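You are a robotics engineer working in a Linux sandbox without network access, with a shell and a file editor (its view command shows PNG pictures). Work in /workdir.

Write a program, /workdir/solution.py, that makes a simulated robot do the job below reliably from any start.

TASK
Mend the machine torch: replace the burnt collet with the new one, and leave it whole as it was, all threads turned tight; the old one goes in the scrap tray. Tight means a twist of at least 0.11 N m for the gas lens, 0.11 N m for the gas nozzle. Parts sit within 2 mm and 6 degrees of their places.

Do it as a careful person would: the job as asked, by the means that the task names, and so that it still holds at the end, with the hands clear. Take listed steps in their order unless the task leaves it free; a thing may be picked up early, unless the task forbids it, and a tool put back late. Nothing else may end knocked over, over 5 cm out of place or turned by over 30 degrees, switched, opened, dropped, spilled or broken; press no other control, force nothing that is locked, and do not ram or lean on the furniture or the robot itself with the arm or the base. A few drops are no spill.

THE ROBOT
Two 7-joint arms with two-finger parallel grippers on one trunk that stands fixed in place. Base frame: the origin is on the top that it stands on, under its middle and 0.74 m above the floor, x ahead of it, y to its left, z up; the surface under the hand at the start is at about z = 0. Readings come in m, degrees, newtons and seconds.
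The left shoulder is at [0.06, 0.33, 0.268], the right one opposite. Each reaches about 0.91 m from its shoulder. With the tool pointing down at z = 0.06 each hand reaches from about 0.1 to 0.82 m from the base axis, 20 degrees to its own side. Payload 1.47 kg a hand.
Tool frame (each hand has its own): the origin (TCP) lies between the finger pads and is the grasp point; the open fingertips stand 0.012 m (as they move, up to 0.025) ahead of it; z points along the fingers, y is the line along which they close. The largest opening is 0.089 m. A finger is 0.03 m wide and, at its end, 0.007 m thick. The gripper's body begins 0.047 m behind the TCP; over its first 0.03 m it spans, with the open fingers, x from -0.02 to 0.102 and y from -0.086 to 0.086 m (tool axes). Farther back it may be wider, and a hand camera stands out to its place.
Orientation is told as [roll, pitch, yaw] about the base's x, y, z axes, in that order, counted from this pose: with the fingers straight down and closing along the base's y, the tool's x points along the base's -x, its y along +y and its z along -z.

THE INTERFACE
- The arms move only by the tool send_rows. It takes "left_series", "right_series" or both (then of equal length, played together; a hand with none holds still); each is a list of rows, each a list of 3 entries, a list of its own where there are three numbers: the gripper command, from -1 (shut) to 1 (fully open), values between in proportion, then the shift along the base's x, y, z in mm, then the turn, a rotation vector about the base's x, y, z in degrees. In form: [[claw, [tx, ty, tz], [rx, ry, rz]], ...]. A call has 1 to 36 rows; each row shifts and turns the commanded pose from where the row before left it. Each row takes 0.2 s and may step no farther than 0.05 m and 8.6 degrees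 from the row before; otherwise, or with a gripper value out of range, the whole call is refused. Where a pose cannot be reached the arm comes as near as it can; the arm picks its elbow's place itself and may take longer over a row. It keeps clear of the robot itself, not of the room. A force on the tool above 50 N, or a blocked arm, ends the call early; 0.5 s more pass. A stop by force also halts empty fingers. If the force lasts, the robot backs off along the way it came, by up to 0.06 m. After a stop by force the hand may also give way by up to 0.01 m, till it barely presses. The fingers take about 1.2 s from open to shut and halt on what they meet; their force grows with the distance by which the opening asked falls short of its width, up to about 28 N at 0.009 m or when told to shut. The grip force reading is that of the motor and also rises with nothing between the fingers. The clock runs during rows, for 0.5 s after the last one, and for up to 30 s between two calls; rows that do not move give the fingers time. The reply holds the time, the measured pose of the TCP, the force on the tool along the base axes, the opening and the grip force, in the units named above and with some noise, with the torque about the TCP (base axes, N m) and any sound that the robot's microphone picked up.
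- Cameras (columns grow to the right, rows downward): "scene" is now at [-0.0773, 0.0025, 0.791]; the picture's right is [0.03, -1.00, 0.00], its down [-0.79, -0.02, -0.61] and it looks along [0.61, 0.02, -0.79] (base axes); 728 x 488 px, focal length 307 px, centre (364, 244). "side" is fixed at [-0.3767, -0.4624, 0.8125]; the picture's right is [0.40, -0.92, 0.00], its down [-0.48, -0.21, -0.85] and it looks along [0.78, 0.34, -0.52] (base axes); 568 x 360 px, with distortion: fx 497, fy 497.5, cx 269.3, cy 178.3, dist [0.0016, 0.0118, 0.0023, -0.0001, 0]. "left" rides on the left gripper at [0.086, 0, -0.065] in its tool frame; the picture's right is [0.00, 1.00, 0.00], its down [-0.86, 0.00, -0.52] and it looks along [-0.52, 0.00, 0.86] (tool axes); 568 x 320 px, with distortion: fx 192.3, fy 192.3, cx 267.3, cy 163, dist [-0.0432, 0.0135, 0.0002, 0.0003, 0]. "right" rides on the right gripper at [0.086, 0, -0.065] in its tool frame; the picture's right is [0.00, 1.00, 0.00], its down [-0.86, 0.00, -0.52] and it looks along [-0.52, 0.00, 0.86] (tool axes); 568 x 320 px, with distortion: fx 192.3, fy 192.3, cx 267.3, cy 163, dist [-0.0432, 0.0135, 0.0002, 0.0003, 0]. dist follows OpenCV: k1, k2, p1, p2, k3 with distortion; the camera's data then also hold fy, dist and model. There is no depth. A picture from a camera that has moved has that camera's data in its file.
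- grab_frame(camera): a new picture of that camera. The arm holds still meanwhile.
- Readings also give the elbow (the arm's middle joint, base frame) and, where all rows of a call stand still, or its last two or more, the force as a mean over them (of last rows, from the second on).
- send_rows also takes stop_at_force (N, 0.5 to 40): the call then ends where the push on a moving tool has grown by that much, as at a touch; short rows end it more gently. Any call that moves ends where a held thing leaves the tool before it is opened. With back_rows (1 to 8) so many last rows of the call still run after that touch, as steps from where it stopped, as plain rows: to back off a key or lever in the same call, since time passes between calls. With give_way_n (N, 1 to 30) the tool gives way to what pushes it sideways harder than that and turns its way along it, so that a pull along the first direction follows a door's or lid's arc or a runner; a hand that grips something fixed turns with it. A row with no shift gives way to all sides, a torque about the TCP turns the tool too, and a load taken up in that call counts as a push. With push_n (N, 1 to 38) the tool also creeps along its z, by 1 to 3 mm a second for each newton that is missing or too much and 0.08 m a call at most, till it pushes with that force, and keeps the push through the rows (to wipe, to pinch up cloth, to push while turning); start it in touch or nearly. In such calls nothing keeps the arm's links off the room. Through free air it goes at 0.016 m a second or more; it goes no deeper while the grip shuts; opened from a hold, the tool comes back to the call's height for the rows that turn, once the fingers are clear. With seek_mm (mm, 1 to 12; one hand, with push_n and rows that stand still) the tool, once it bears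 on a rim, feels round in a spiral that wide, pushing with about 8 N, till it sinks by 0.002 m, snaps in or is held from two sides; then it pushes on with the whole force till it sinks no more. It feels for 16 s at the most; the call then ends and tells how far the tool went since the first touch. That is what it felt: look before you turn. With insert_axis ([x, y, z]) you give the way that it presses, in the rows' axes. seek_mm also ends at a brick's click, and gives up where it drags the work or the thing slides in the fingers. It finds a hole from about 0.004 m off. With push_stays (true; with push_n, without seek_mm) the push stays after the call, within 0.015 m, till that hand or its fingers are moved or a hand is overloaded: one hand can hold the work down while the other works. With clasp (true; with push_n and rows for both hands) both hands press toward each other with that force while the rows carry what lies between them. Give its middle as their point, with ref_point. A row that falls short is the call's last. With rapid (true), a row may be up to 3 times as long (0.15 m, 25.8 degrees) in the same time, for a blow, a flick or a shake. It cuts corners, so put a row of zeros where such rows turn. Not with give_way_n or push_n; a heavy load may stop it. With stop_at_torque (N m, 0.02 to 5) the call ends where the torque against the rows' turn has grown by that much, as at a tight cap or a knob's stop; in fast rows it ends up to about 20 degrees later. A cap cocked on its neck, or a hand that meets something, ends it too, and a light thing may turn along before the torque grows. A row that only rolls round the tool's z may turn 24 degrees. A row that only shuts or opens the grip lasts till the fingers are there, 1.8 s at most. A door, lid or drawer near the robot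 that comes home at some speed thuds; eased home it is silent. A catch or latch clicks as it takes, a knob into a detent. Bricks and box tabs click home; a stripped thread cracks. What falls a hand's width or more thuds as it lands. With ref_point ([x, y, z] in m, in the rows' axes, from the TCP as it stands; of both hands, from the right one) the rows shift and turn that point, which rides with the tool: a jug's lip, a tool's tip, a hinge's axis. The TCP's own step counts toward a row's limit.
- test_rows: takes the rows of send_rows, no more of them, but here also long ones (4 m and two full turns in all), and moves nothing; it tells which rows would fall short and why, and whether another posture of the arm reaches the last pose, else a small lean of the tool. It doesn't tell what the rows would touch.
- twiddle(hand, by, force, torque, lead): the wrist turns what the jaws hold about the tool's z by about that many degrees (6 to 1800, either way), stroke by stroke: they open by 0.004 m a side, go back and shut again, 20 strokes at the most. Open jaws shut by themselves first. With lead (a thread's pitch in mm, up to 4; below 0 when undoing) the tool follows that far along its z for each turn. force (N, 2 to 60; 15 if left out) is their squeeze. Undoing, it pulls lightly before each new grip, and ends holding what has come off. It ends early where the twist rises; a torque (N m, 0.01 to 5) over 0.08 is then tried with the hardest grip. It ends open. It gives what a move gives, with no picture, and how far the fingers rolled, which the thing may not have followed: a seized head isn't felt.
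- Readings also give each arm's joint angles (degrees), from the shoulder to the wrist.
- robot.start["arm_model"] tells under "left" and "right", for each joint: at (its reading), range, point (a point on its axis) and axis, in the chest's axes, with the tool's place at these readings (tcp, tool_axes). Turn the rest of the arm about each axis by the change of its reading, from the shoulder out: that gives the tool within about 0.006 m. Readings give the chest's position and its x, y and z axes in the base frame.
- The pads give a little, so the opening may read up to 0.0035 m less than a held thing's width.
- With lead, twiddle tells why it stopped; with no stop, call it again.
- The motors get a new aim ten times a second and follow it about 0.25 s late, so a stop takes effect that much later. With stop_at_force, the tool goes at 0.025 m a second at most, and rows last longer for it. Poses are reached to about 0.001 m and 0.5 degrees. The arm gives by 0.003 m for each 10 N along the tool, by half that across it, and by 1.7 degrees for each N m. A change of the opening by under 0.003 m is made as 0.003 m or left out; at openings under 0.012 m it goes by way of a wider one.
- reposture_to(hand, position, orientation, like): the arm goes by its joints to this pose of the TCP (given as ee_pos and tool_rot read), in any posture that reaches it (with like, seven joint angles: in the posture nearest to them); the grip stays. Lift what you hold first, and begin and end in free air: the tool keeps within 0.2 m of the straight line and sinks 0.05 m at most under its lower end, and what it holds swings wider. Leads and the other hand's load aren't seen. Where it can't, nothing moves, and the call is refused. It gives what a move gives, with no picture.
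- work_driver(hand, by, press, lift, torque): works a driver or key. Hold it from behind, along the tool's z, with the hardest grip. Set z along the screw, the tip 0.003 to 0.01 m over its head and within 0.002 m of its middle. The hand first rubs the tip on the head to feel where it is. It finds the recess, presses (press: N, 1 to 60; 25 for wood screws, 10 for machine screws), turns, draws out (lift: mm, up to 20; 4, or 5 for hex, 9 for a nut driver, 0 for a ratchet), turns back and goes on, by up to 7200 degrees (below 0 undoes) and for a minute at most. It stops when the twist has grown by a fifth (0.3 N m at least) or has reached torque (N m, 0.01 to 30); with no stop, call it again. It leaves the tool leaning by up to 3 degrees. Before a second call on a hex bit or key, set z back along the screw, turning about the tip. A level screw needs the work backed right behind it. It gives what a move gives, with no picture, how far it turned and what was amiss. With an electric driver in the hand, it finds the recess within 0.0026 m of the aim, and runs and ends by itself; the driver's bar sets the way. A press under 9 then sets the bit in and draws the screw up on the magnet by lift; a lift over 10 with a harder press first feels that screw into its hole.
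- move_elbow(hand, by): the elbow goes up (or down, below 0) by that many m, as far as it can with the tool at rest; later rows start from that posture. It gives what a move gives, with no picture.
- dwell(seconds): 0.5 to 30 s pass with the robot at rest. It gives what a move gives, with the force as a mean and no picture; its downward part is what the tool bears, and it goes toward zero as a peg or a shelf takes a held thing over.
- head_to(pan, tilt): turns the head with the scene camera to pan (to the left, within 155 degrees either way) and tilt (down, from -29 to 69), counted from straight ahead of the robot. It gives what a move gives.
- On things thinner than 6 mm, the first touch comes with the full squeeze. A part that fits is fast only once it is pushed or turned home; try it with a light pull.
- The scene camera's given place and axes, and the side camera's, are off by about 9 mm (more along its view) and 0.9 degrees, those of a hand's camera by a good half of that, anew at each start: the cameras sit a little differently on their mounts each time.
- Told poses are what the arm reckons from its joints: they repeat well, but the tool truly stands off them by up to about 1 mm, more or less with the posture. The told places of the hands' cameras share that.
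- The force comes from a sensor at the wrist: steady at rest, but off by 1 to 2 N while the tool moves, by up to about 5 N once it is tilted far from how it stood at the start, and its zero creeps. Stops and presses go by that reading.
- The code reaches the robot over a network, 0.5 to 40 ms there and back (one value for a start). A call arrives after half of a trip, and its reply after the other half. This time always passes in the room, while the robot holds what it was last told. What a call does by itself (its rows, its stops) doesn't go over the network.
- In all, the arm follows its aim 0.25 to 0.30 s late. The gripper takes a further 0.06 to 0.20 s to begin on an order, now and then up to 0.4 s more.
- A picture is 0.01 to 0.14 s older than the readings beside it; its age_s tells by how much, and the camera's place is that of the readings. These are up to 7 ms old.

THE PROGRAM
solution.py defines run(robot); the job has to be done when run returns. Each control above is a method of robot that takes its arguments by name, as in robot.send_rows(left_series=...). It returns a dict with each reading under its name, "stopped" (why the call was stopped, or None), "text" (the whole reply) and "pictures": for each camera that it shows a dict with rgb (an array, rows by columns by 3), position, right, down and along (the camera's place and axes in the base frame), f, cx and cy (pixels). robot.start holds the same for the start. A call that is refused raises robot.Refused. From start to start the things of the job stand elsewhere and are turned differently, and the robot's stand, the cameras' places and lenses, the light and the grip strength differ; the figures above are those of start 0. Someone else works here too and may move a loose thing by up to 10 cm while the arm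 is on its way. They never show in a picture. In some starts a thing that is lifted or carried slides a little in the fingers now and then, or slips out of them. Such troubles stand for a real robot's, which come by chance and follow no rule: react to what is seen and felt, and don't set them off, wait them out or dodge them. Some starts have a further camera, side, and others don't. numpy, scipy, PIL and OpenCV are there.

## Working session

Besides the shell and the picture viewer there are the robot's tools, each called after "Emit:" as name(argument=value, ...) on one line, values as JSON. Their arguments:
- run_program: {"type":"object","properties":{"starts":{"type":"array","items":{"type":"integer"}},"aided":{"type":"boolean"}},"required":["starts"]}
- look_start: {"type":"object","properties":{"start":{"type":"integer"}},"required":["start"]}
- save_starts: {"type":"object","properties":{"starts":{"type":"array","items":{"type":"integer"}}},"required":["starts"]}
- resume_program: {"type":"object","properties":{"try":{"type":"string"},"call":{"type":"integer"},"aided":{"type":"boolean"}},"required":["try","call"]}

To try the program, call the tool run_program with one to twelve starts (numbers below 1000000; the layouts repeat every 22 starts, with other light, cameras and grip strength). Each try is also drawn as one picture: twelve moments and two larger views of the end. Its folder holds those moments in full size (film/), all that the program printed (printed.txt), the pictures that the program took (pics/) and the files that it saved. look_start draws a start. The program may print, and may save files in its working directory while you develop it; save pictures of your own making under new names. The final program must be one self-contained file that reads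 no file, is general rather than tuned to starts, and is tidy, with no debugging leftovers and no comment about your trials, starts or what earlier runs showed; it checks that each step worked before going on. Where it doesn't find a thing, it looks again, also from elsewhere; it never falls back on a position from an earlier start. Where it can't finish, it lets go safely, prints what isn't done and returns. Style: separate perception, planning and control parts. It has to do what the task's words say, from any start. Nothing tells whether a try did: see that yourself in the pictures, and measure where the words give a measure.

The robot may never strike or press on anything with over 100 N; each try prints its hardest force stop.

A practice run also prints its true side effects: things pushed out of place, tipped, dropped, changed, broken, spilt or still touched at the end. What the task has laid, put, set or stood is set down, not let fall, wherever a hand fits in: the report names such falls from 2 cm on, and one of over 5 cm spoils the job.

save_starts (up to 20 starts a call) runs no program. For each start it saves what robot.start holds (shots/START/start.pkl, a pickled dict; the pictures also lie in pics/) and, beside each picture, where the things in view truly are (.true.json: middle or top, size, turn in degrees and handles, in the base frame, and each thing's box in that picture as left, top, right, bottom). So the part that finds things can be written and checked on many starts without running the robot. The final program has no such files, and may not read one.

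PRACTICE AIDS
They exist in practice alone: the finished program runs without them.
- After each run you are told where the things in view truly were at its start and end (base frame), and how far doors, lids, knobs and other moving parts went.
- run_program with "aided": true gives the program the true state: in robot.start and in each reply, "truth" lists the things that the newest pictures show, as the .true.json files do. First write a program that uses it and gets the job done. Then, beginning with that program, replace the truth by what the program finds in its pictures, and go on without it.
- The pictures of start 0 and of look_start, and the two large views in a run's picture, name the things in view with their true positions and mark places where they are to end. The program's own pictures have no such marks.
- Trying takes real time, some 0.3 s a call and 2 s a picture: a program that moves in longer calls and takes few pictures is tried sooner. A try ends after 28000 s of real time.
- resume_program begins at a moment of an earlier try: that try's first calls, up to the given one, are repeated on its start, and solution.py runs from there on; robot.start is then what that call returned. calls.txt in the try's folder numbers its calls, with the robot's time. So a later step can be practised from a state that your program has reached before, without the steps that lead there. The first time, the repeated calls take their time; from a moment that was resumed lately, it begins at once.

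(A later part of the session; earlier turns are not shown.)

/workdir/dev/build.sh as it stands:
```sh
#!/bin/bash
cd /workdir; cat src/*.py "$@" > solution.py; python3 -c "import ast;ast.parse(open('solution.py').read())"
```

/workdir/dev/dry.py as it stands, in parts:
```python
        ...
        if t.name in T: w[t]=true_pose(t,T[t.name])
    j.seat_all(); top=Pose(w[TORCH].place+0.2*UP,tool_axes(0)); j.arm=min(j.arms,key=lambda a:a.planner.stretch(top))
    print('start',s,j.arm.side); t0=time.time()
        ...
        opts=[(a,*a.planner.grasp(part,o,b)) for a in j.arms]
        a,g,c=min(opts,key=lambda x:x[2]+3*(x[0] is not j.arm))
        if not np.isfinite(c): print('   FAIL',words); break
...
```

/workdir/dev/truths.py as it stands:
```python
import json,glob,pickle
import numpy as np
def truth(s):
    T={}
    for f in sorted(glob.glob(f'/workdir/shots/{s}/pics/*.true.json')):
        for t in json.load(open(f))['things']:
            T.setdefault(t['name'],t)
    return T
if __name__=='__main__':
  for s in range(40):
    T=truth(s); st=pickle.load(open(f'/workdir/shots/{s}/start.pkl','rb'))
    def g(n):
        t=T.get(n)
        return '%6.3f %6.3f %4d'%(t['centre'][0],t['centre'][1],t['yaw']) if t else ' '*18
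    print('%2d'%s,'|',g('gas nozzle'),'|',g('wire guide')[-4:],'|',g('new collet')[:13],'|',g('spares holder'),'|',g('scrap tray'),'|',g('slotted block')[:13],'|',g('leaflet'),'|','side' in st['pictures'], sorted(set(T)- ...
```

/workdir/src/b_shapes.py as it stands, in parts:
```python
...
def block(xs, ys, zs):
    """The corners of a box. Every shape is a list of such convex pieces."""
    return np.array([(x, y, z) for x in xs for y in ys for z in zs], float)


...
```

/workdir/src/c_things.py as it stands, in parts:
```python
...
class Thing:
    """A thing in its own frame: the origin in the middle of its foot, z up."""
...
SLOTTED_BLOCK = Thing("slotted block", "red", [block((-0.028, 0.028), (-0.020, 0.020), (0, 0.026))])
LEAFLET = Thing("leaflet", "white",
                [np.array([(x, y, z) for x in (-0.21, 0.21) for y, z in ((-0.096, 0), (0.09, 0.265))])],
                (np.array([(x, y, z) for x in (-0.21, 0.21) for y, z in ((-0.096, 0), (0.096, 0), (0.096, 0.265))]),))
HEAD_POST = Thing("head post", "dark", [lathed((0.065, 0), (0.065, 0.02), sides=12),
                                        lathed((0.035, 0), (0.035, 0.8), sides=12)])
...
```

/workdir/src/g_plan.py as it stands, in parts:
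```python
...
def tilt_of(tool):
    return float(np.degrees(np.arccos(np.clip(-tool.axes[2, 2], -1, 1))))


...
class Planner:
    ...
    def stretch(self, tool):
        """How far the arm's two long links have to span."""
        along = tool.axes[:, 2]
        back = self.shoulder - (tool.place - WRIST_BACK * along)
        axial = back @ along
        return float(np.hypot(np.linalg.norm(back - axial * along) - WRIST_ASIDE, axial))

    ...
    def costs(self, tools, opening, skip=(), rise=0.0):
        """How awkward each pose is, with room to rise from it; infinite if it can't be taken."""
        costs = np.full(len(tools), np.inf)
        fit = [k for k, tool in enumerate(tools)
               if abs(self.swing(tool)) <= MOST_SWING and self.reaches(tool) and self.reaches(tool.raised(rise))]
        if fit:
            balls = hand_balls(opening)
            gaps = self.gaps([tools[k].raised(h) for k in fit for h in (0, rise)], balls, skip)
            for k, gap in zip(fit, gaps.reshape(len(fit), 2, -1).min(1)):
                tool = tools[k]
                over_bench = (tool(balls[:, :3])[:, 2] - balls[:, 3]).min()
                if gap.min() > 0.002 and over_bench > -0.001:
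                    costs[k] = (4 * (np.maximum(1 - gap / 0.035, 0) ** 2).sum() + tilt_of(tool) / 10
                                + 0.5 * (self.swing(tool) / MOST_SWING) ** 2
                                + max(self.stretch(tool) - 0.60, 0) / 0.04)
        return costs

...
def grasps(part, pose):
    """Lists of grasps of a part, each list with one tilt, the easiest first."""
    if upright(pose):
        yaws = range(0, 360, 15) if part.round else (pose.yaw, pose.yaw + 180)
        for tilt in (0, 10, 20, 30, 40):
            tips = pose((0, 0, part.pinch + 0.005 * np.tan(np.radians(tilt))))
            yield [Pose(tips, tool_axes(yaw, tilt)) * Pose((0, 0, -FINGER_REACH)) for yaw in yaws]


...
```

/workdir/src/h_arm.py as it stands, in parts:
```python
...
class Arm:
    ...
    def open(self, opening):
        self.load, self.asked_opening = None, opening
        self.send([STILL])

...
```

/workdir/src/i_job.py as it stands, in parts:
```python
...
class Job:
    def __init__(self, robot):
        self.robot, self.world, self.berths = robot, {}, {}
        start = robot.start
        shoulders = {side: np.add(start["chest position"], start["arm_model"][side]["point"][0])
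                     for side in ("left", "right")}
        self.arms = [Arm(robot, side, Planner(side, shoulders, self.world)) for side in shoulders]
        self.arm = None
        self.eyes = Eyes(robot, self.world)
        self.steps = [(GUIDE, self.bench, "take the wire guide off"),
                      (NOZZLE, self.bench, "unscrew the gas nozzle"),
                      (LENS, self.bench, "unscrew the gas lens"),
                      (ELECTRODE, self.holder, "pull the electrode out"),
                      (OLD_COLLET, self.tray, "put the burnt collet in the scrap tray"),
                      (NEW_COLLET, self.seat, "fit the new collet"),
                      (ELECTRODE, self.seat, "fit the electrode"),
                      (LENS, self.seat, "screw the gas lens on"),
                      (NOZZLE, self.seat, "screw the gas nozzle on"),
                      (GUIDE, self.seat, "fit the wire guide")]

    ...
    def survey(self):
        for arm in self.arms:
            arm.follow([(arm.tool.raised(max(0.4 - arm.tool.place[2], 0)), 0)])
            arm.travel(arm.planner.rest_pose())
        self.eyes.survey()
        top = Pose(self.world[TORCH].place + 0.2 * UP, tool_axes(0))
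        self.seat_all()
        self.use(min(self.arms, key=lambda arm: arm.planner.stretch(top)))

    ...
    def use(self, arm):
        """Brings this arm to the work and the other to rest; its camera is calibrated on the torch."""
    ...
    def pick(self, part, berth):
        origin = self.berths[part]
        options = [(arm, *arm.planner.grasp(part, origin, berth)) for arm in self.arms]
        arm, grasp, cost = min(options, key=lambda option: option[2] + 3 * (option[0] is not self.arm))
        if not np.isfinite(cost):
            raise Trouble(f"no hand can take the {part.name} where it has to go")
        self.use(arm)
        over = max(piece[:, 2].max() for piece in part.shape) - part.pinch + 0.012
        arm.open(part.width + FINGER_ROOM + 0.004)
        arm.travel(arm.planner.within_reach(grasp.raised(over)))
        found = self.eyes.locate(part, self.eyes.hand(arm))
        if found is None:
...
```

```bash
cd /workdir && python3 - <<'E'
import re
s=open('src/c_things.py').read()
a=s.index('LEAFLET = Thing'); b=s.index('HEAD_POST')
s=s[:a]+'''LEAFLET = Thing("leaflet", "white",
                [np.vstack([block((-0.21, 0.21), (-0.096, -0.093), (0,)), block((-0.21, 0.21), (0.09, 0.093), (0.265,))])],
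                (block((-0.21, 0.21), (-0.093, 0.096), (0, 0.003)),))
'''+s[b:]
open('src/c_things.py','w').write(s)
E
python3 dev/dry.py 0 3 5 9 15 16 17 19 11
```

```text
start 0 right
   wire guide     r cost 0.0 0.0 tilt  0 swing  -23    1 [ 0.647 -0.075  0.119] [ 0.6   -0.195  0.034] stretch 0.572 0.481
   gas nozzle     r cost 0.0 0.5 tilt  0 swing    5   -2 [ 0.6   -0.075  0.126] [ 0.5   -0.195  0.035] stretch 0.532 0.384
   gas lens       r cost 0.0 0.0 tilt  0 swing    5   -6 [ 0.6   -0.075  0.129] [0.58  0.045 0.03 ] stretch 0.532 0.565
   electrode      r cost 0.0 0.0 tilt  0 swing    5   -3 [ 0.6   -0.075  0.148] [ 0.46  -0.07   0.069] stretch 0.536 0.404
   burnt collet   r cost 0.0 0.0 tilt  0 swing    5   -4 [ 0.6    -0.075   0.1315] [0.39   0.05   0.0495] stretch 0.533 0.428
   new collet     r cost 0.5 0.0 tilt  0 swing   80    1 [ 0.429  -0.155   0.0455] [ 0.6    -0.075   0.1315] stretch 0.333 0.533
   electrode      r cost 0.0 0.0 tilt  0 swing   -3    5 [ 0.46  -0.07   0.069] [ 0.6   -0.075  0.148] stretch 0.404 0.536
   gas lens       r cost 0.0 0.0 tilt  0 swing   -6    5 [0.58  0.045 0.03 ] [ 0.6   -0.075  0.129] stretch 0.565 0.532
   gas nozzle     r cost 0.5 0.0 tilt  0 swing   13    5 [ 0.5   -0.195  0.035] [ 0.6   -0.075  0.126] stretch 0.384 0.532
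   wire guide     r cost 0.0 0.0 tilt  0 swing    1  -23 [ 0.6   -0.195  0.034] [ 0.647 -0.075  0.119] stretch 0.481 0.572
   time 0.5
start 3 right
   wire guide     r cost 1.0 1.0 tilt 10 swing  -26   -2 [ 0.693  -0.025   0.1195] [ 0.6461 -0.146   0.0345] stretch 0.595 0.496
   gas nozzle     r cost 0.0 0.5 tilt  0 swing    3    9 [ 0.65  -0.025  0.126] [ 0.55  -0.145  0.035] stretch 0.597 0.448
   gas lens       r cost 0.0 0.9 tilt  0 swing    3  -40 [ 0.65  -0.025  0.129] [0.55  0.075 0.03 ] stretch 0.598 0.560
   electrode      r cost 0.0 0.0 tilt  0 swing    3   -5 [ 0.65  -0.025  0.148] [ 0.51  -0.02   0.069] stretch 0.602 0.473
   burnt collet   r cost 0.0 0.5 tilt  0 swing    3   -4 [ 0.65   -0.025   0.1315] [0.44   0.1    0.0495] stretch 0.598 0.498
   new collet     r cost 0.6 0.0 tilt  0 swing  -37    5 [0.608  0.09   0.0455] [ 0.65   -0.025   0.1315] stretch 0.615 0.598
   electrode      r cost 0.0 0.0 tilt  0 swing   -5    3 [ 0.51  -0.02   0.069] [ 0.65  -0.025  0.148] stretch 0.473 0.602
   gas lens       r cost 0.9 0.0 tilt  0 swing  -40    3 [0.55  0.075 0.03 ] [ 0.65  -0.025  0.129] stretch 0.560 0.598
   gas nozzle     r cost 0.5 0.0 tilt  0 swing    9    3 [ 0.55  -0.145  0.035] [ 0.65  -0.025  0.126] stretch 0.448 0.597
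   wire guide     r cost 1.0 1.0 tilt 10 swing   -2  -26 [ 0.6461 -0.146   0.0345] [ 0.693  -0.025   0.1195] stretch 0.496 0.595
   time 0.5
start 5 right
   wire guide     r cost 0.1 0.0 tilt  0 swing   42    6 [ 0.225 -0.147  0.119] [ 0.345 -0.1    0.034] stretch 0.197 0.291
   gas nozzle     r cost 0.0 0.0 tilt  0 swing    6    9 [ 0.225 -0.1    0.126] [ 0.345 -0.22   0.035] stretch 0.232 0.230
   gas lens       r cost 0.0 0.5 tilt  0 swing    6   45 [ 0.225 -0.1    0.129] [ 0.365 -0.02   0.03 ] stretch 0.234 0.359
   electrode      r cost 0.0 0.0 tilt  0 swing    6   -5 [ 0.225 -0.1    0.148] [0.23  0.04  0.069] stretch 0.243 0.335
   burnt collet   r cost 0.0 0.0 tilt  0 swing    6    3 [ 0.225  -0.1     0.1315] [0.35   0.11   0.0495] stretch 0.235 0.452
   new collet     r cost 0.9 0.0 tilt  0 swing  -82    1 [ 0.104  -0.02    0.0455] [ 0.225  -0.1     0.1315] stretch 0.238 0.235
   electrode      r cost 0.0 0.0 tilt  0 swing   -5    6 [0.23  0.04  0.069] [ 0.225 -0.1    0.148] stretch 0.335 0.243
   gas lens       r cost 0.5 0.0 tilt  0 swing   45    6 [ 0.365 -0.02   0.03 ] [ 0.225 -0.1    0.129] stretch 0.359 0.234
   gas nozzle     r cost 0.0 0.0 tilt  0 swing    9    6 [ 0.345 -0.22   0.035] [ 0.225 -0.1    0.126] stretch 0.230 0.232
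   wire guide     r cost 0.0 0.1 tilt  0 swing    6   42 [ 0.345 -0.1    0.034] [ 0.225 -0.147  0.119] stretch 0.291 0.197
   time 0.5
start 9 right
   wire guide     r cost 0.0 0.0 tilt  0 swing  -34   -4 [ 0.4402 -0.4042  0.119 ] [ 0.3221 -0.4559  0.034 ] stretch 0.327 0.215
   gas nozzle     r cost 0.0 0.0 tilt  0 swing    7    1 [ 0.407 -0.371  0.126] [ 0.3929 -0.5266  0.035 ] stretch 0.293 0.311
   gas lens       r cost 0.0 0.0 tilt  0 swing    7  -10 [ 0.407 -0.371  0.129] [ 0.4636 -0.2579  0.03  ] stretch 0.294 0.334
   electrode      r cost 0.0 0.0 tilt  0 swing    7    1 [ 0.407 -0.371  0.148] [ 0.3114 -0.2684  0.069 ] stretch 0.302 0.189
   burnt collet   r cost 0.0 0.0 tilt  0 swing    7   -4 [ 0.407  -0.371   0.1315] [ 0.346  -0.134   0.0495] stretch 0.295 0.272
   new collet     r cost 1.1 0.0 tilt  0 swing    4    5 [ 0.396  -0.262   0.0455] [ 0.407  -0.371   0.1315] stretch 0.268 0.295
   electrode      r cost 0.0 0.0 tilt  0 swing    1    7 [ 0.3114 -0.2684  0.069 ] [ 0.407 -0.371  0.148] stretch 0.189 0.302
   gas lens       r cost 0.0 0.0 tilt  0 swing  -10    7 [ 0.4636 -0.2579  0.03  ] [ 0.407 -0.371  0.129] stretch 0.334 0.294
   gas nozzle     r cost 0.0 0.0 tilt  0 swing    1    7 [ 0.3929 -0.5266  0.035 ] [ 0.407 -0.371  0.126] stretch 0.311 0.293
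   wire guide     r cost 0.0 0.0 tilt  0 swing   -4  -34 [ 0.3221 -0.4559  0.034 ] [ 0.4402 -0.4042  0.119 ] stretch 0.215 0.327
   time 0.4
start 15 left
   wire guide     l cost 0.0 0.0 tilt  0 swing   27   -1 [0.553 0.075 0.119] [0.6   0.195 0.034] stretch 0.489 0.481
   gas nozzle     l cost 0.0 0.0 tilt  0 swing   -5    6 [0.6   0.075 0.126] [ 0.58  -0.045  0.035] stretch 0.532 0.565
   gas lens       l cost 0.0 0.3 tilt  0 swing   -5   77 [0.6   0.075 0.129] [0.5   0.195 0.03 ] stretch 0.532 0.384
   electrode      l cost 1.0 1.2 tilt 10 swing   -5    6 [0.5965 0.077  0.1485] [0.7361 0.071  0.0695] stretch 0.488 0.607
   burnt collet   l cost 4.0 4.4 tilt 40 swing   -5   -3 [0.5872 0.0824 0.1303] [ 0.7972 -0.0426  0.0483] stretch 0.366 0.614
   new collet     l cost 1.1 0.0 tilt  0 swing  -46   -7 [ 0.678  -0.006   0.0455] [0.6    0.075  0.1315] stretch 0.628 0.533
   electrode      l cost 1.2 1.0 tilt 10 swing    6   -5 [0.7361 0.071  0.0695] [0.5965 0.077  0.1485] stretch 0.607 0.488
   gas lens       l cost 0.3 0.0 tilt  0 swing   77   -5 [0.5   0.195 0.03 ] [0.6   0.075 0.129] stretch 0.384 0.532
   gas nozzle     l cost 0.0 0.0 tilt  0 swing    6   -5 [ 0.58  -0.045  0.035] [0.6   0.075 0.126] stretch 0.565 0.532
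   wire guide     l cost 0.0 0.0 tilt  0 swing   -1   27 [0.6   0.195 0.034] [0.553 0.075 0.119] stretch 0.481 0.489
   time 0.4
start 16 right
   wire guide     r cost 1.0 1.0 tilt 10 swing  -26   -2 [ 0.693  -0.025   0.1195] [ 0.6461 -0.146   0.0345] stretch 0.595 0.497
   gas nozzle     r cost 0.0 0.5 tilt  0 swing    3    9 [ 0.65  -0.025  0.126] [ 0.55  -0.145  0.035] stretch 0.598 0.448
   gas lens       r cost 0.0 1.1 tilt  0 swing    3  -53 [ 0.65  -0.025  0.129] [0.57  0.075 0.03 ] stretch 0.598 0.575
   electrode      r cost 0.0 0.6 tilt  0 swing    3   40 [ 0.65  -0.025  0.148] [ 0.51  -0.02   0.069] stretch 0.602 0.473
   burnt collet   r cost 0.0 0.0 tilt  0 swing    3    6 [ 0.65   -0.025   0.1315] [0.459  0.073  0.0495] stretch 0.599 0.492
   new collet     l cost 1.7 1.0 tilt 10 swing    1    5 [0.7761 0.124  0.046 ] [ 0.6464 -0.0232  0.132 ] stretch 0.627 0.575
   electrode      l cost 1.6 1.0 tilt 10 swing   68    1 [ 0.5065 -0.022   0.0695] [ 0.6465 -0.023   0.1485] stretch 0.480 0.577
   gas lens       l cost 2.3 1.0 tilt 10 swing   -3    1 [0.5665 0.077  0.0305] [ 0.6465 -0.023   0.1295] stretch 0.449 0.574
   gas nozzle     l cost 1.3 1.0 tilt 10 swing   59    1 [ 0.5461 -0.146   0.0355] [ 0.6465 -0.023   0.1265] stretch 0.584 0.574
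   wire guide     r cost 1.0 1.0 tilt 10 swing   -2  -26 [ 0.6461 -0.146   0.0345] [ 0.693  -0.025   0.1195] stretch 0.497 0.595
   time 0.4
start 17 left
   wire guide     l cost 0.1 0.0 tilt  0 swing   49    1 [0.5462 0.2982 0.119 ] [0.5979 0.1801 0.034 ] stretch 0.423 0.483
   gas nozzle     l cost 0.0 0.0 tilt  0 swing   -7    6 [0.513 0.265 0.126] [0.6827 0.265  0.035 ] stretch 0.396 0.550
   gas lens       l cost 0.0 0.1 tilt  0 swing   -7  -49 [0.513 0.265 0.129] [0.5413 0.0953 0.03  ] stretch 0.397 0.460
   electrode      l cost 0.0 0.4 tilt  0 swing   -7   -5 [0.513 0.265 0.148] [0.4104 0.1694 0.069 ] stretch 0.402 0.313
   burnt collet   l cost 0.0 0.0 tilt  0 swing   -7  -12 [0.513  0.265  0.1315] [0.298  0.193  0.0495] stretch 0.398 0.201
   new collet     l cost 1.3 0.0 tilt  0 swing    6    4 [0.441  0.057  0.0455] [0.513  0.265  0.1315] stretch 0.394 0.398
   electrode      l cost 0.4 0.0 tilt  0 swing   -5   -7 [0.4104 0.1694 0.069 ] [0.513 0.265 0.148] stretch 0.313 0.402
   gas lens       l cost 0.1 0.0 tilt  0 swing  -49   -7 [0.5413 0.0953 0.03  ] [0.513 0.265 0.129] stretch 0.460 0.397
   gas nozzle     l cost 0.0 0.0 tilt  0 swing    6   -7 [0.6827 0.265  0.035 ] [0.513 0.265 0.126] stretch 0.550 0.396
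   wire guide     l cost 0.0 0.1 tilt  0 swing    1   49 [0.5979 0.1801 0.034 ] [0.5462 0.2982 0.119 ] stretch 0.483 0.423
   time 0.4
start 19 right
   wire guide     r cost 0.1 0.0 tilt  0 swing   42    6 [ 0.225 -0.147  0.119] [ 0.345 -0.1    0.034] stretch 0.197 0.291
   gas nozzle     r cost 0.0 0.0 tilt  0 swing    6    9 [ 0.225 -0.1    0.126] [ 0.345 -0.22   0.035] stretch 0.232 0.230
   gas lens       r cost 0.0 0.5 tilt  0 swing    6   45 [ 0.225 -0.1    0.129] [ 0.365 -0.02   0.03 ] stretch 0.234 0.359
   electrode      r cost 0.0 0.0 tilt  0 swing    6   -5 [ 0.225 -0.1    0.148] [0.23  0.04  0.069] stretch 0.243 0.335
   burnt collet   r cost 0.0 0.0 tilt  0 swing    6    3 [ 0.225  -0.1     0.1315] [0.35   0.11   0.0495] stretch 0.235 0.452
   new collet     r cost 1.5 0.0 tilt  0 swing   29   -6 [0.351  0.199  0.0455] [ 0.225  -0.1     0.1315] stretch 0.528 0.235
   electrode      r cost 0.0 0.0 tilt  0 swing   -5    6 [0.23  0.04  0.069] [ 0.225 -0.1    0.148] stretch 0.335 0.243
   gas lens       r cost 0.5 0.0 tilt  0 swing   45    6 [ 0.365 -0.02   0.03 ] [ 0.225 -0.1    0.129] stretch 0.359 0.234
   gas nozzle     r cost 0.0 0.0 tilt  0 swing    9    6 [ 0.345 -0.22   0.035] [ 0.225 -0.1    0.126] stretch 0.230 0.232
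   wire guide     r cost 0.0 0.1 tilt  0 swing    6   42 [ 0.345 -0.1    0.034] [ 0.225 -0.147  0.119] stretch 0.291 0.197
   time 0.4
start 11 right
   wire guide     r cost 0.0 0.0 tilt  0 swing  -27   -4 [ 0.647 -0.025  0.119] [ 0.6   -0.145  0.034] stretch 0.594 0.495
   gas nozzle     r cost 0.0 0.0 tilt  0 swing    1    3 [ 0.6   -0.025  0.126] [0.54  0.095 0.035] stretch 0.554 0.566
   gas lens       r cost 0.0 0.8 tilt  0 swing    1    7 [ 0.6   -0.025  0.129] [ 0.5   -0.145  0.03 ] stretch 0.555 0.402
   electrode      r cost 0.0 0.0 tilt  0 swing    1    7 [ 0.6   -0.025  0.148] [ 0.46  -0.02   0.069] stretch 0.559 0.433
   burnt collet   r cost 0.0 0.0 tilt  0 swing    1   -7 [ 0.6    -0.025   0.1315] [0.39   0.1    0.0495] stretch 0.556 0.467
   new collet     l cost 0.9 0.0 tilt  0 swing  114    0 [0.668  0.058  0.0455] [ 0.6    -0.025   0.1315] stretch 0.591 0.581
   electrode      l cost 0.0 0.0 tilt  0 swing   -4    3 [ 0.46  -0.02   0.069] [ 0.6   -0.025  0.148] stretch 0.458 0.584
   gas lens       l cost 0.7 0.0 tilt  0 swing -103    3 [ 0.5   -0.145  0.03 ] [ 0.6   -0.025  0.129] stretch 0.572 0.581
   gas nozzle     l cost 0.0 0.0 tilt  0 swing   -4    3 [0.54  0.095 0.035] [ 0.6   -0.025  0.126] stretch 0.459 0.580
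   wire guide     l cost 1.6 1.0 tilt 10 swing   57   31 [ 0.5961 -0.146   0.0345] [ 0.643  -0.025   0.1195] stretch 0.619 0.577
   time 0.4
```

```bash
cd /workdir && python3 - <<'E'
s=open('src/g_plan.py').read()
s=s.replace("+ tilt_of(tool) / 10\n","+ (tilt_of(tool) / 12) ** 2\n")
s=s.replace("for tilt in (0, 10, 20, 30, 40):","for tilt in (0,) if part.thread else (0, 10, 20, 30, 40):")
open('src/g_plan.py','w').write(s)
s=open('src/i_job.py').read()
s=s.replace("self.arm = None\n","self.arm = self.main = None\n")
s=s.replace("""        self.use(min(self.arms, key=lambda arm: arm.planner.stretch(top)))""","""        self.main = min(self.arms, key=lambda arm: arm.planner.stretch(top))
        self.use(self.main)""")
s=s.replace("(option[0] is not self.arm)","(option[0] is not self.main)")
open('src/i_job.py','w').write(s)
s=open('dev/dry.py').read()
s=s.replace("j.arm=min(","j.arm=j.main=min(").replace("is not j.arm","is not j.main")
open('dev/dry.py','w').write(s)
E
python3 dev/dry.py $(seq 0 21) | awk '/^start/{printf "\n%s %s %s:",$1,$2,$3} /cost|FAIL/{ if ($0 !~ /tilt  0/ || $0 ~ /FAIL/ || $0 !~ /cost [01]\.. [01]\../) printf "\n%s",$0}'; dev/build.sh dev/aided.py
```

```text
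start 0 right:
start 1 right:
start 2 right:
start 3 right:
   wire guide     r cost 0.7 0.7 tilt 10 swing  -26   -2 [ 0.693  -0.025   0.1195] [ 0.6461 -0.146   0.0345] stretch 0.595 0.496
   wire guide     r cost 0.7 0.7 tilt 10 swing   -2  -26 [ 0.6461 -0.146   0.0345] [ 0.693  -0.025   0.1195] stretch 0.496 0.595
start 4 right:
start 5 right:
start 6 right:
   wire guide     r cost 0.7 0.7 tilt 10 swing  -26   -2 [ 0.693  -0.025   0.1195] [ 0.6461 -0.146   0.0345] stretch 0.595 0.497
   gas lens       r cost 0.0 2.2 tilt  0 swing    3   78 [ 0.65  -0.025  0.129] [ 0.55  -0.085  0.03 ] stretch 0.598 0.472
   new collet     r cost 3.5 0.7 tilt 10 swing   20   -2 [0.601  0.1255 0.046 ] [ 0.6464 -0.0267  0.132 ] stretch 0.592 0.550
   gas lens       r cost 2.2 0.0 tilt  0 swing   78    3 [ 0.55  -0.085  0.03 ] [ 0.65  -0.025  0.129] stretch 0.472 0.598
   wire guide     r cost 0.7 0.7 tilt 10 swing   -2  -26 [ 0.6461 -0.146   0.0345] [ 0.693  -0.025   0.1195] stretch 0.497 0.595
start 7 right:
start 8 right:
   wire guide     r cost 0.7 0.7 tilt 10 swing  -26   -2 [ 0.693  -0.025   0.1195] [ 0.6461 -0.146   0.0345] stretch 0.595 0.497
   wire guide     r cost 0.7 0.7 tilt 10 swing   -2  -26 [ 0.6461 -0.146   0.0345] [ 0.693  -0.025   0.1195] stretch 0.497 0.595
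start 9 right:
start 10 right:
start 11 right:
   new collet     r cost 2.6 0.7 tilt 10 swing  -63   -2 [0.6645 0.06   0.046 ] [ 0.5964 -0.0268  0.132 ] stretch 0.625 0.508
start 12 right:
start 13 right:
   gas lens       r cost 0.0 2.2 tilt  0 swing    1   76 [ 0.6   -0.025  0.129] [ 0.5   -0.085  0.03 ] stretch 0.555 0.428
   gas lens       r cost 2.2 0.0 tilt  0 swing   76    1 [ 0.5   -0.085  0.03 ] [ 0.6   -0.025  0.129] stretch 0.428 0.555
start 14 right:
start 15 left:
   electrode      l cost 0.7 0.9 tilt 10 swing   -5    6 [0.5965 0.077  0.1485] [0.7361 0.071  0.0695] stretch 0.488 0.607
   burnt collet   r cost 6.3 6.3 tilt 30 swing   -7   -6 [0.59   0.0692 0.1313] [ 0.7989 -0.053   0.0493] stretch 0.477 0.602
   electrode      l cost 0.9 0.7 tilt 10 swing    6   -5 [0.7361 0.071  0.0695] [0.5965 0.077  0.1485] stretch 0.607 0.488
start 16 right:
   wire guide     r cost 0.7 0.7 tilt 10 swing  -26   -2 [ 0.693  -0.025   0.1195] [ 0.6461 -0.146   0.0345] stretch 0.595 0.497
   new collet     l cost 1.4 0.7 tilt 10 swing    1    5 [0.7761 0.124  0.046 ] [ 0.6464 -0.0232  0.132 ] stretch 0.627 0.575
   wire guide     r cost 0.7 0.7 tilt 10 swing   -2  -26 [ 0.6461 -0.146   0.0345] [ 0.693  -0.025   0.1195] stretch 0.497 0.595
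start 17 left:
start 18 right:
start 19 right:
start 20 right:
   wire guide     r cost 0.7 0.7 tilt 10 swing  -26   -2 [ 0.693  -0.025   0.1195] [ 0.6461 -0.146   0.0345] stretch 0.595 0.497
   new collet     r cost 3.2 0.0 tilt  0 swing  -20    3 [0.564  0.025  0.0455] [ 0.65   -0.025   0.1315] stretch 0.541 0.598
   wire guide     r cost 0.7 0.7 tilt 10 swing   -2  -26 [ 0.6461 -0.146   0.0345] [ 0.693  -0.025   0.1195] stretch 0.497 0.595
start 21 right:
```

Emit:
run_program(starts=[1,5], aided=true)

```text
start 1: the program ran to its end; ended at 501 s after 325 calls; force stops 0; side effects: none; picture: runs/015_start1/film.png
truly, at the start (base frame, m): insulator ring middle [0.65, -0.075, 0.088], turned 0.0 degrees; new collet middle [0.554, 0.008, 0.016], turned -46.0 degrees; wire guide middle [0.684, -0.075, 0.12], turned 0.0 degrees; gas nozzle middle [0.65, -0.075, 0.118], turned 0.0 degrees; scrap top [0.44, 0.05, 0.004], turned 0.0 degrees; scrap tray middle [0.44, 0.05, 0.013], turned 0.0 degrees; spares holder middle [0.46, -0.07, 0.015], turned 0.0 degrees; slotted block middle [0.45, -0.225, 0.014], turned 9.0 degrees; leaflet middle [0.737, 0.205, 0.133], turned 6.0 degrees
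truly, at the end (base frame, m): insulator ring middle [0.65, -0.075, 0.088], turned 0.0 degrees; new collet middle [0.65, -0.075, 0.102], turned -29.0 degrees; wire guide middle [0.684, -0.075, 0.12], turned 0.0 degrees; gas nozzle middle [0.65, -0.075, 0.118], turned -3.0 degrees; burnt collet middle [0.441, 0.049, 0.02], turned 8.0 degrees; scrap top [0.44, 0.05, 0.004], turned 0.0 degrees
   v052 locate gas nozzle ([0.65, -0.075, 0.118], -3.0, 0, [0.091, 0.145])
Done: screw the gas nozzle on.
      r transfer/pick/open 1 t 474.7 p [0.6496, -0.0742, 0.1801] r [-0.1, -0.5, 99.0] F [0.1, -0.1, -0.1] Tz 0.0 w 0.0564 j [30, 37, -11, 73, 7, 70, 100] 
      r pick/travel/follow 21 t 479.4 p [0.6495, -0.1951, 0.1047] r [0.0, 0.1, -165.3] F [0.6, 0.3, -0.2] Tz 0.0 w 0.0564 j [11, 33, 1, 92, -1, 54, -1] 
   v053 locate wire guide ([0.638, -0.199, 0.035], 15.0, 0, [0.0, 0.07])
      r pick/move/follow 2 t 480.4 p [0.6506, -0.1952, 0.0989] r [0.0, 0.2, -164.8] F [0.2, 0.2, -0.2] Tz 0.01 w 0.0564 j [11, 33, 1, 92, -1, 54, -1] 
      r pick/feel/follow 14 t 483.7 p [0.6507, -0.195, 0.0335] r [0.0, 0.1, -165.3] F [0.6, 0.2, -0.2] Tz 0.0 w 0.0564 j [11, 39, 1, 93, -1, 46, -1] 
      r transfer/pick/shut_on 1 t 485.1 p [0.6507, -0.195, 0.0336] r [0.0, 0.2, -165.3] F [0.4, 0.0, -0.2] Tz 0.01 w 0.036 j [11, 39, 1, 93, -1, 46, -1] 
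   v054 held wire guide off(mm,tool) [-0.1  0.6  0.1] tilt 0 yaw 15.0 z [0.0, 0.07]
      r pick/feel/follow 4 t 486.4 p [0.6509, -0.1954, 0.0493] r [0.0, 0.2, -165.3] F [0.6, 0.3, -0.6] Tz 0.0 w 0.036 j [11, 38, 1, 93, -1, 48, -1] 
      r put/travel/follow 15 t 490.0 p [0.6975, -0.0756, 0.1463] r [0.0, -0.2, -179.9] F [0.6, 0.0, -0.9] Tz 0.0 w 0.036 j [21, 50, 1, 54, 0, 74, 21] 
   v055 held wire guide off(mm,tool) [-0.   0.4 -0.2] tilt 0 yaw 0.0 z [0.113, 0.183]
      r insert/move/follow 2 t 491.0 p [0.6971, -0.0744, 0.1393] r [0.1, 0.3, 179.6] F [0.6, 0.2, -0.8] Tz 0.0 w 0.036 j [21, 50, 0, 57, 0, 72, 22] 
      r insert/feel/follow 8 t 493.1 p [0.6971, -0.0746, 0.1186] r [0.1, 0.3, 179.6] F [0.0, 0.0, 0.3] Tz 0.01 w 0.036 j [21, 51, 0, 59, 0, 69, 22] stopped in row 8 (right hand): the force on the tool changed by as much as was asked; the commanded pose now lies on the row's line, as far along as t
   v056 held wire guide off(mm,tool) [0.1 0.3 0.1] tilt 0 yaw 0.0 z [0.085, 0.155]
      r transfer/put/open 1 t 494.5 p [0.6972, -0.0746, 0.1185] r [0.1, 0.3, 179.6] F [0.3, -0.1, 0.0] Tz 0.0 w 0.0557 j [21, 51, 0, 59, 0, 69, 22] 
      r put/move/follow 4 t 495.8 p [0.6923, -0.0765, 0.1903] r [0.0, 0.3, 179.6] F [0.3, -0.3, -0.2] Tz 0.0 w 0.0557 j [21, 48, 0, 52, 0, 78, 22] 
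   v057 locate wire guide ([0.684, -0.075, 0.12], 0.0, 0, [0.085, 0.155])
Done: fit the wire guide.
      r mend/travel/follow 25 t 501.4 p [0.1994, -0.6285, 0.4175] r [0.0, 0.2, -155.0] F [0.8, -0.1, 0.0] Tz 0.0 w 0.0557 j [-2, -38, -38, 109, -22, 101, -63]

start 5: the program ran to its end; ended at 341 s after 230 calls; force stops 0; side effects: wj collet is still touched; picture: runs/015_start5/film.png
truly, at the start (base frame, m): insulator ring middle [0.225, -0.1, 0.088], turned -90.0 degrees; new collet middle [0.104, -0.02, 0.016], turned -130.0 degrees; wire guide middle [0.225, -0.134, 0.12], turned -90.0 degrees; gas lens middle [0.225, -0.1, 0.112], turned -90.0 degrees; gas nozzle middle [0.225, -0.1, 0.118], turned -90.0 degrees; scrap top [0.35, 0.11, 0.004], turned -90.0 degrees; scrap tray middle [0.35, 0.11, 0.013], turned -90.0 degrees; spares holder middle [0.23, 0.09, 0.015], turned -90.0 degrees; leaflet middle [0.538, -0.236, 0.133], turned -93.0 degrees; slotted block middle [0.075, 0.1, 0.014], turned -81.0 degrees
truly, at the end (base frame, m): insulator ring middle [0.225, -0.1, 0.088], turned -90.0 degrees; new collet middle [0.227, -0.101, 0.127], turned -59.0 degrees; pointed tungsten electrode middle [0.23, 0.039, 0.04], turned -90.0 degrees; wire guide middle [0.355, -0.09, 0.035], turned -135.0 degrees; gas lens middle [0.365, -0.02, 0.013], turned -55.0 degrees; gas nozzle middle [0.344, -0.221, 0.027], turned -13.0 degrees; burnt collet middle [0.35, 0.109, 0.02], turned -84.0 degrees; scrap top [0.35, 0.11, 0.004], turned -90.0 degrees; spares holder middle [0.23, 0.09, 0.015], turned -90.0 degrees; scrap tray middle [0.35, 0.11, 0.013], turned -90.0 degrees; slotted block middle [0.075, 0.1, 0.014], turned -81.0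 degrees; leaflet middle [0.538, -0.236, 0.133], turned -93.0 degrees
 331.9 p [0.2233, -0.1014, 0.1419] r [0.1, 0.0, -124.9] F [0.2, 2.0, -0.5] Tz 0.01 w 0.0125 j [21, -37, 33, 159, 24, 54, -19] stopped in row 3 (right hand): the force on the tool changed by as much as was asked; the commanded pose now lies on the row's line, as far along as t
      r insert/move/follow 2 t 332.8 p [0.2234, -0.1015, 0.1462] r [0.2, -0.1, -124.9] F [0.0, 0.5, -0.5] Tz 0.01 w 0.0125 j [21, -37, 33, 159, 23, 55, -19] 
      r insert/move/follow 2 t 333.8 p [0.2236, -0.1017, 0.1454] r [0.0, -0.1, -124.3] F [-2.3, 1.7, 0.7] Tz 0.01 w 0.0125 j [21, -37, 33, 159, 23, 55, -20] 
      r insert/feel/follow 7 t 334.7 p [0.2238, -0.1014, 0.1441] r [-0.1, -0.6, -124.2] F [-2.3, 1.3, -0.6] Tz 0.01 w 0.0125 j [21, -36, 33, 159, 23, 55, -20] stopped in row 2 (right hand): the force on the tool changed by as much as was asked; the commanded pose now lies on the row's line, as far along as t
      r insert/move/follow 2 t 335.6 p [0.2245, -0.1015, 0.1483] r [0.1, -0.5, -124.3] F [-1.2, 0.7, 0.0] Tz 0.02 w 0.0125 j [21, -37, 32, 158, 23, 56, -20] 
      r insert/move/follow 2 t 336.6 p [0.2246, -0.1009, 0.1481] r [0.3, -0.7, -124.8] F [-4.9, -0.3, 2.5] Tz 0.01 w 0.0125 j [21, -37, 33, 158, 23, 56, -19] 
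      r insert/feel/follow 7 t 337.5 p [0.225, -0.1007, 0.1483] r [0.4, -0.5, -124.8] F [-0.2, 0.3, -0.1] Tz 0.01 w 0.0119 j [21, -37, 33, 158, 22, 56, -19] stopped in row 2 (right hand): the force on the tool changed by as much as was asked; the commanded pose now lies on the row's line, as far along as t
      r insert/move/follow 2 t 338.5 p [0.2261, -0.1015, 0.1523] r [0.4, -0.4, -124.8] F [0.6, 0.5, 0.0] Tz 0.01 w 0.0119 j [21, -37, 32, 158, 22, 57, -19] 
      r insert/move/follow 2 t 339.4 p [0.2262, -0.1005, 0.1513] r [0.3, 0.0, -124.8] F [0.1, 0.4, -0.3] Tz 0.01 w 0.0119 j [21, -37, 32, 158, 23, 56, -19] 
      r insert/feel/follow 8 t 340.4 p [0.2265, -0.1001, 0.1493] r [0.3, 0.0, -124.8] F [0.0, 0.0, 1.1] Tz 0.02 w 0.0119 j [21, -37, 32, 158, 23, 56, -19] stopped in row 3 (right hand): the force on the tool changed by as much as was asked; the commanded pose now lies on the row's line, as far along as t
      r insert/move/follow 2 t 341.4 p [0.2258, -0.1004, 0.1536] r [0.3, 0.1, -124.8] F [0.3, 0.2, -0.3] Tz 0.01 w 0.0119 j [21, -38, 32, 158, 22, 57, -19] 
Trying again, since the new collet has not gone home.
Stopped, since holding. Not done: fit the new collet; fit the electrode; screw the gas lens on; screw the gas nozzle on; fit the wire guide.
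```

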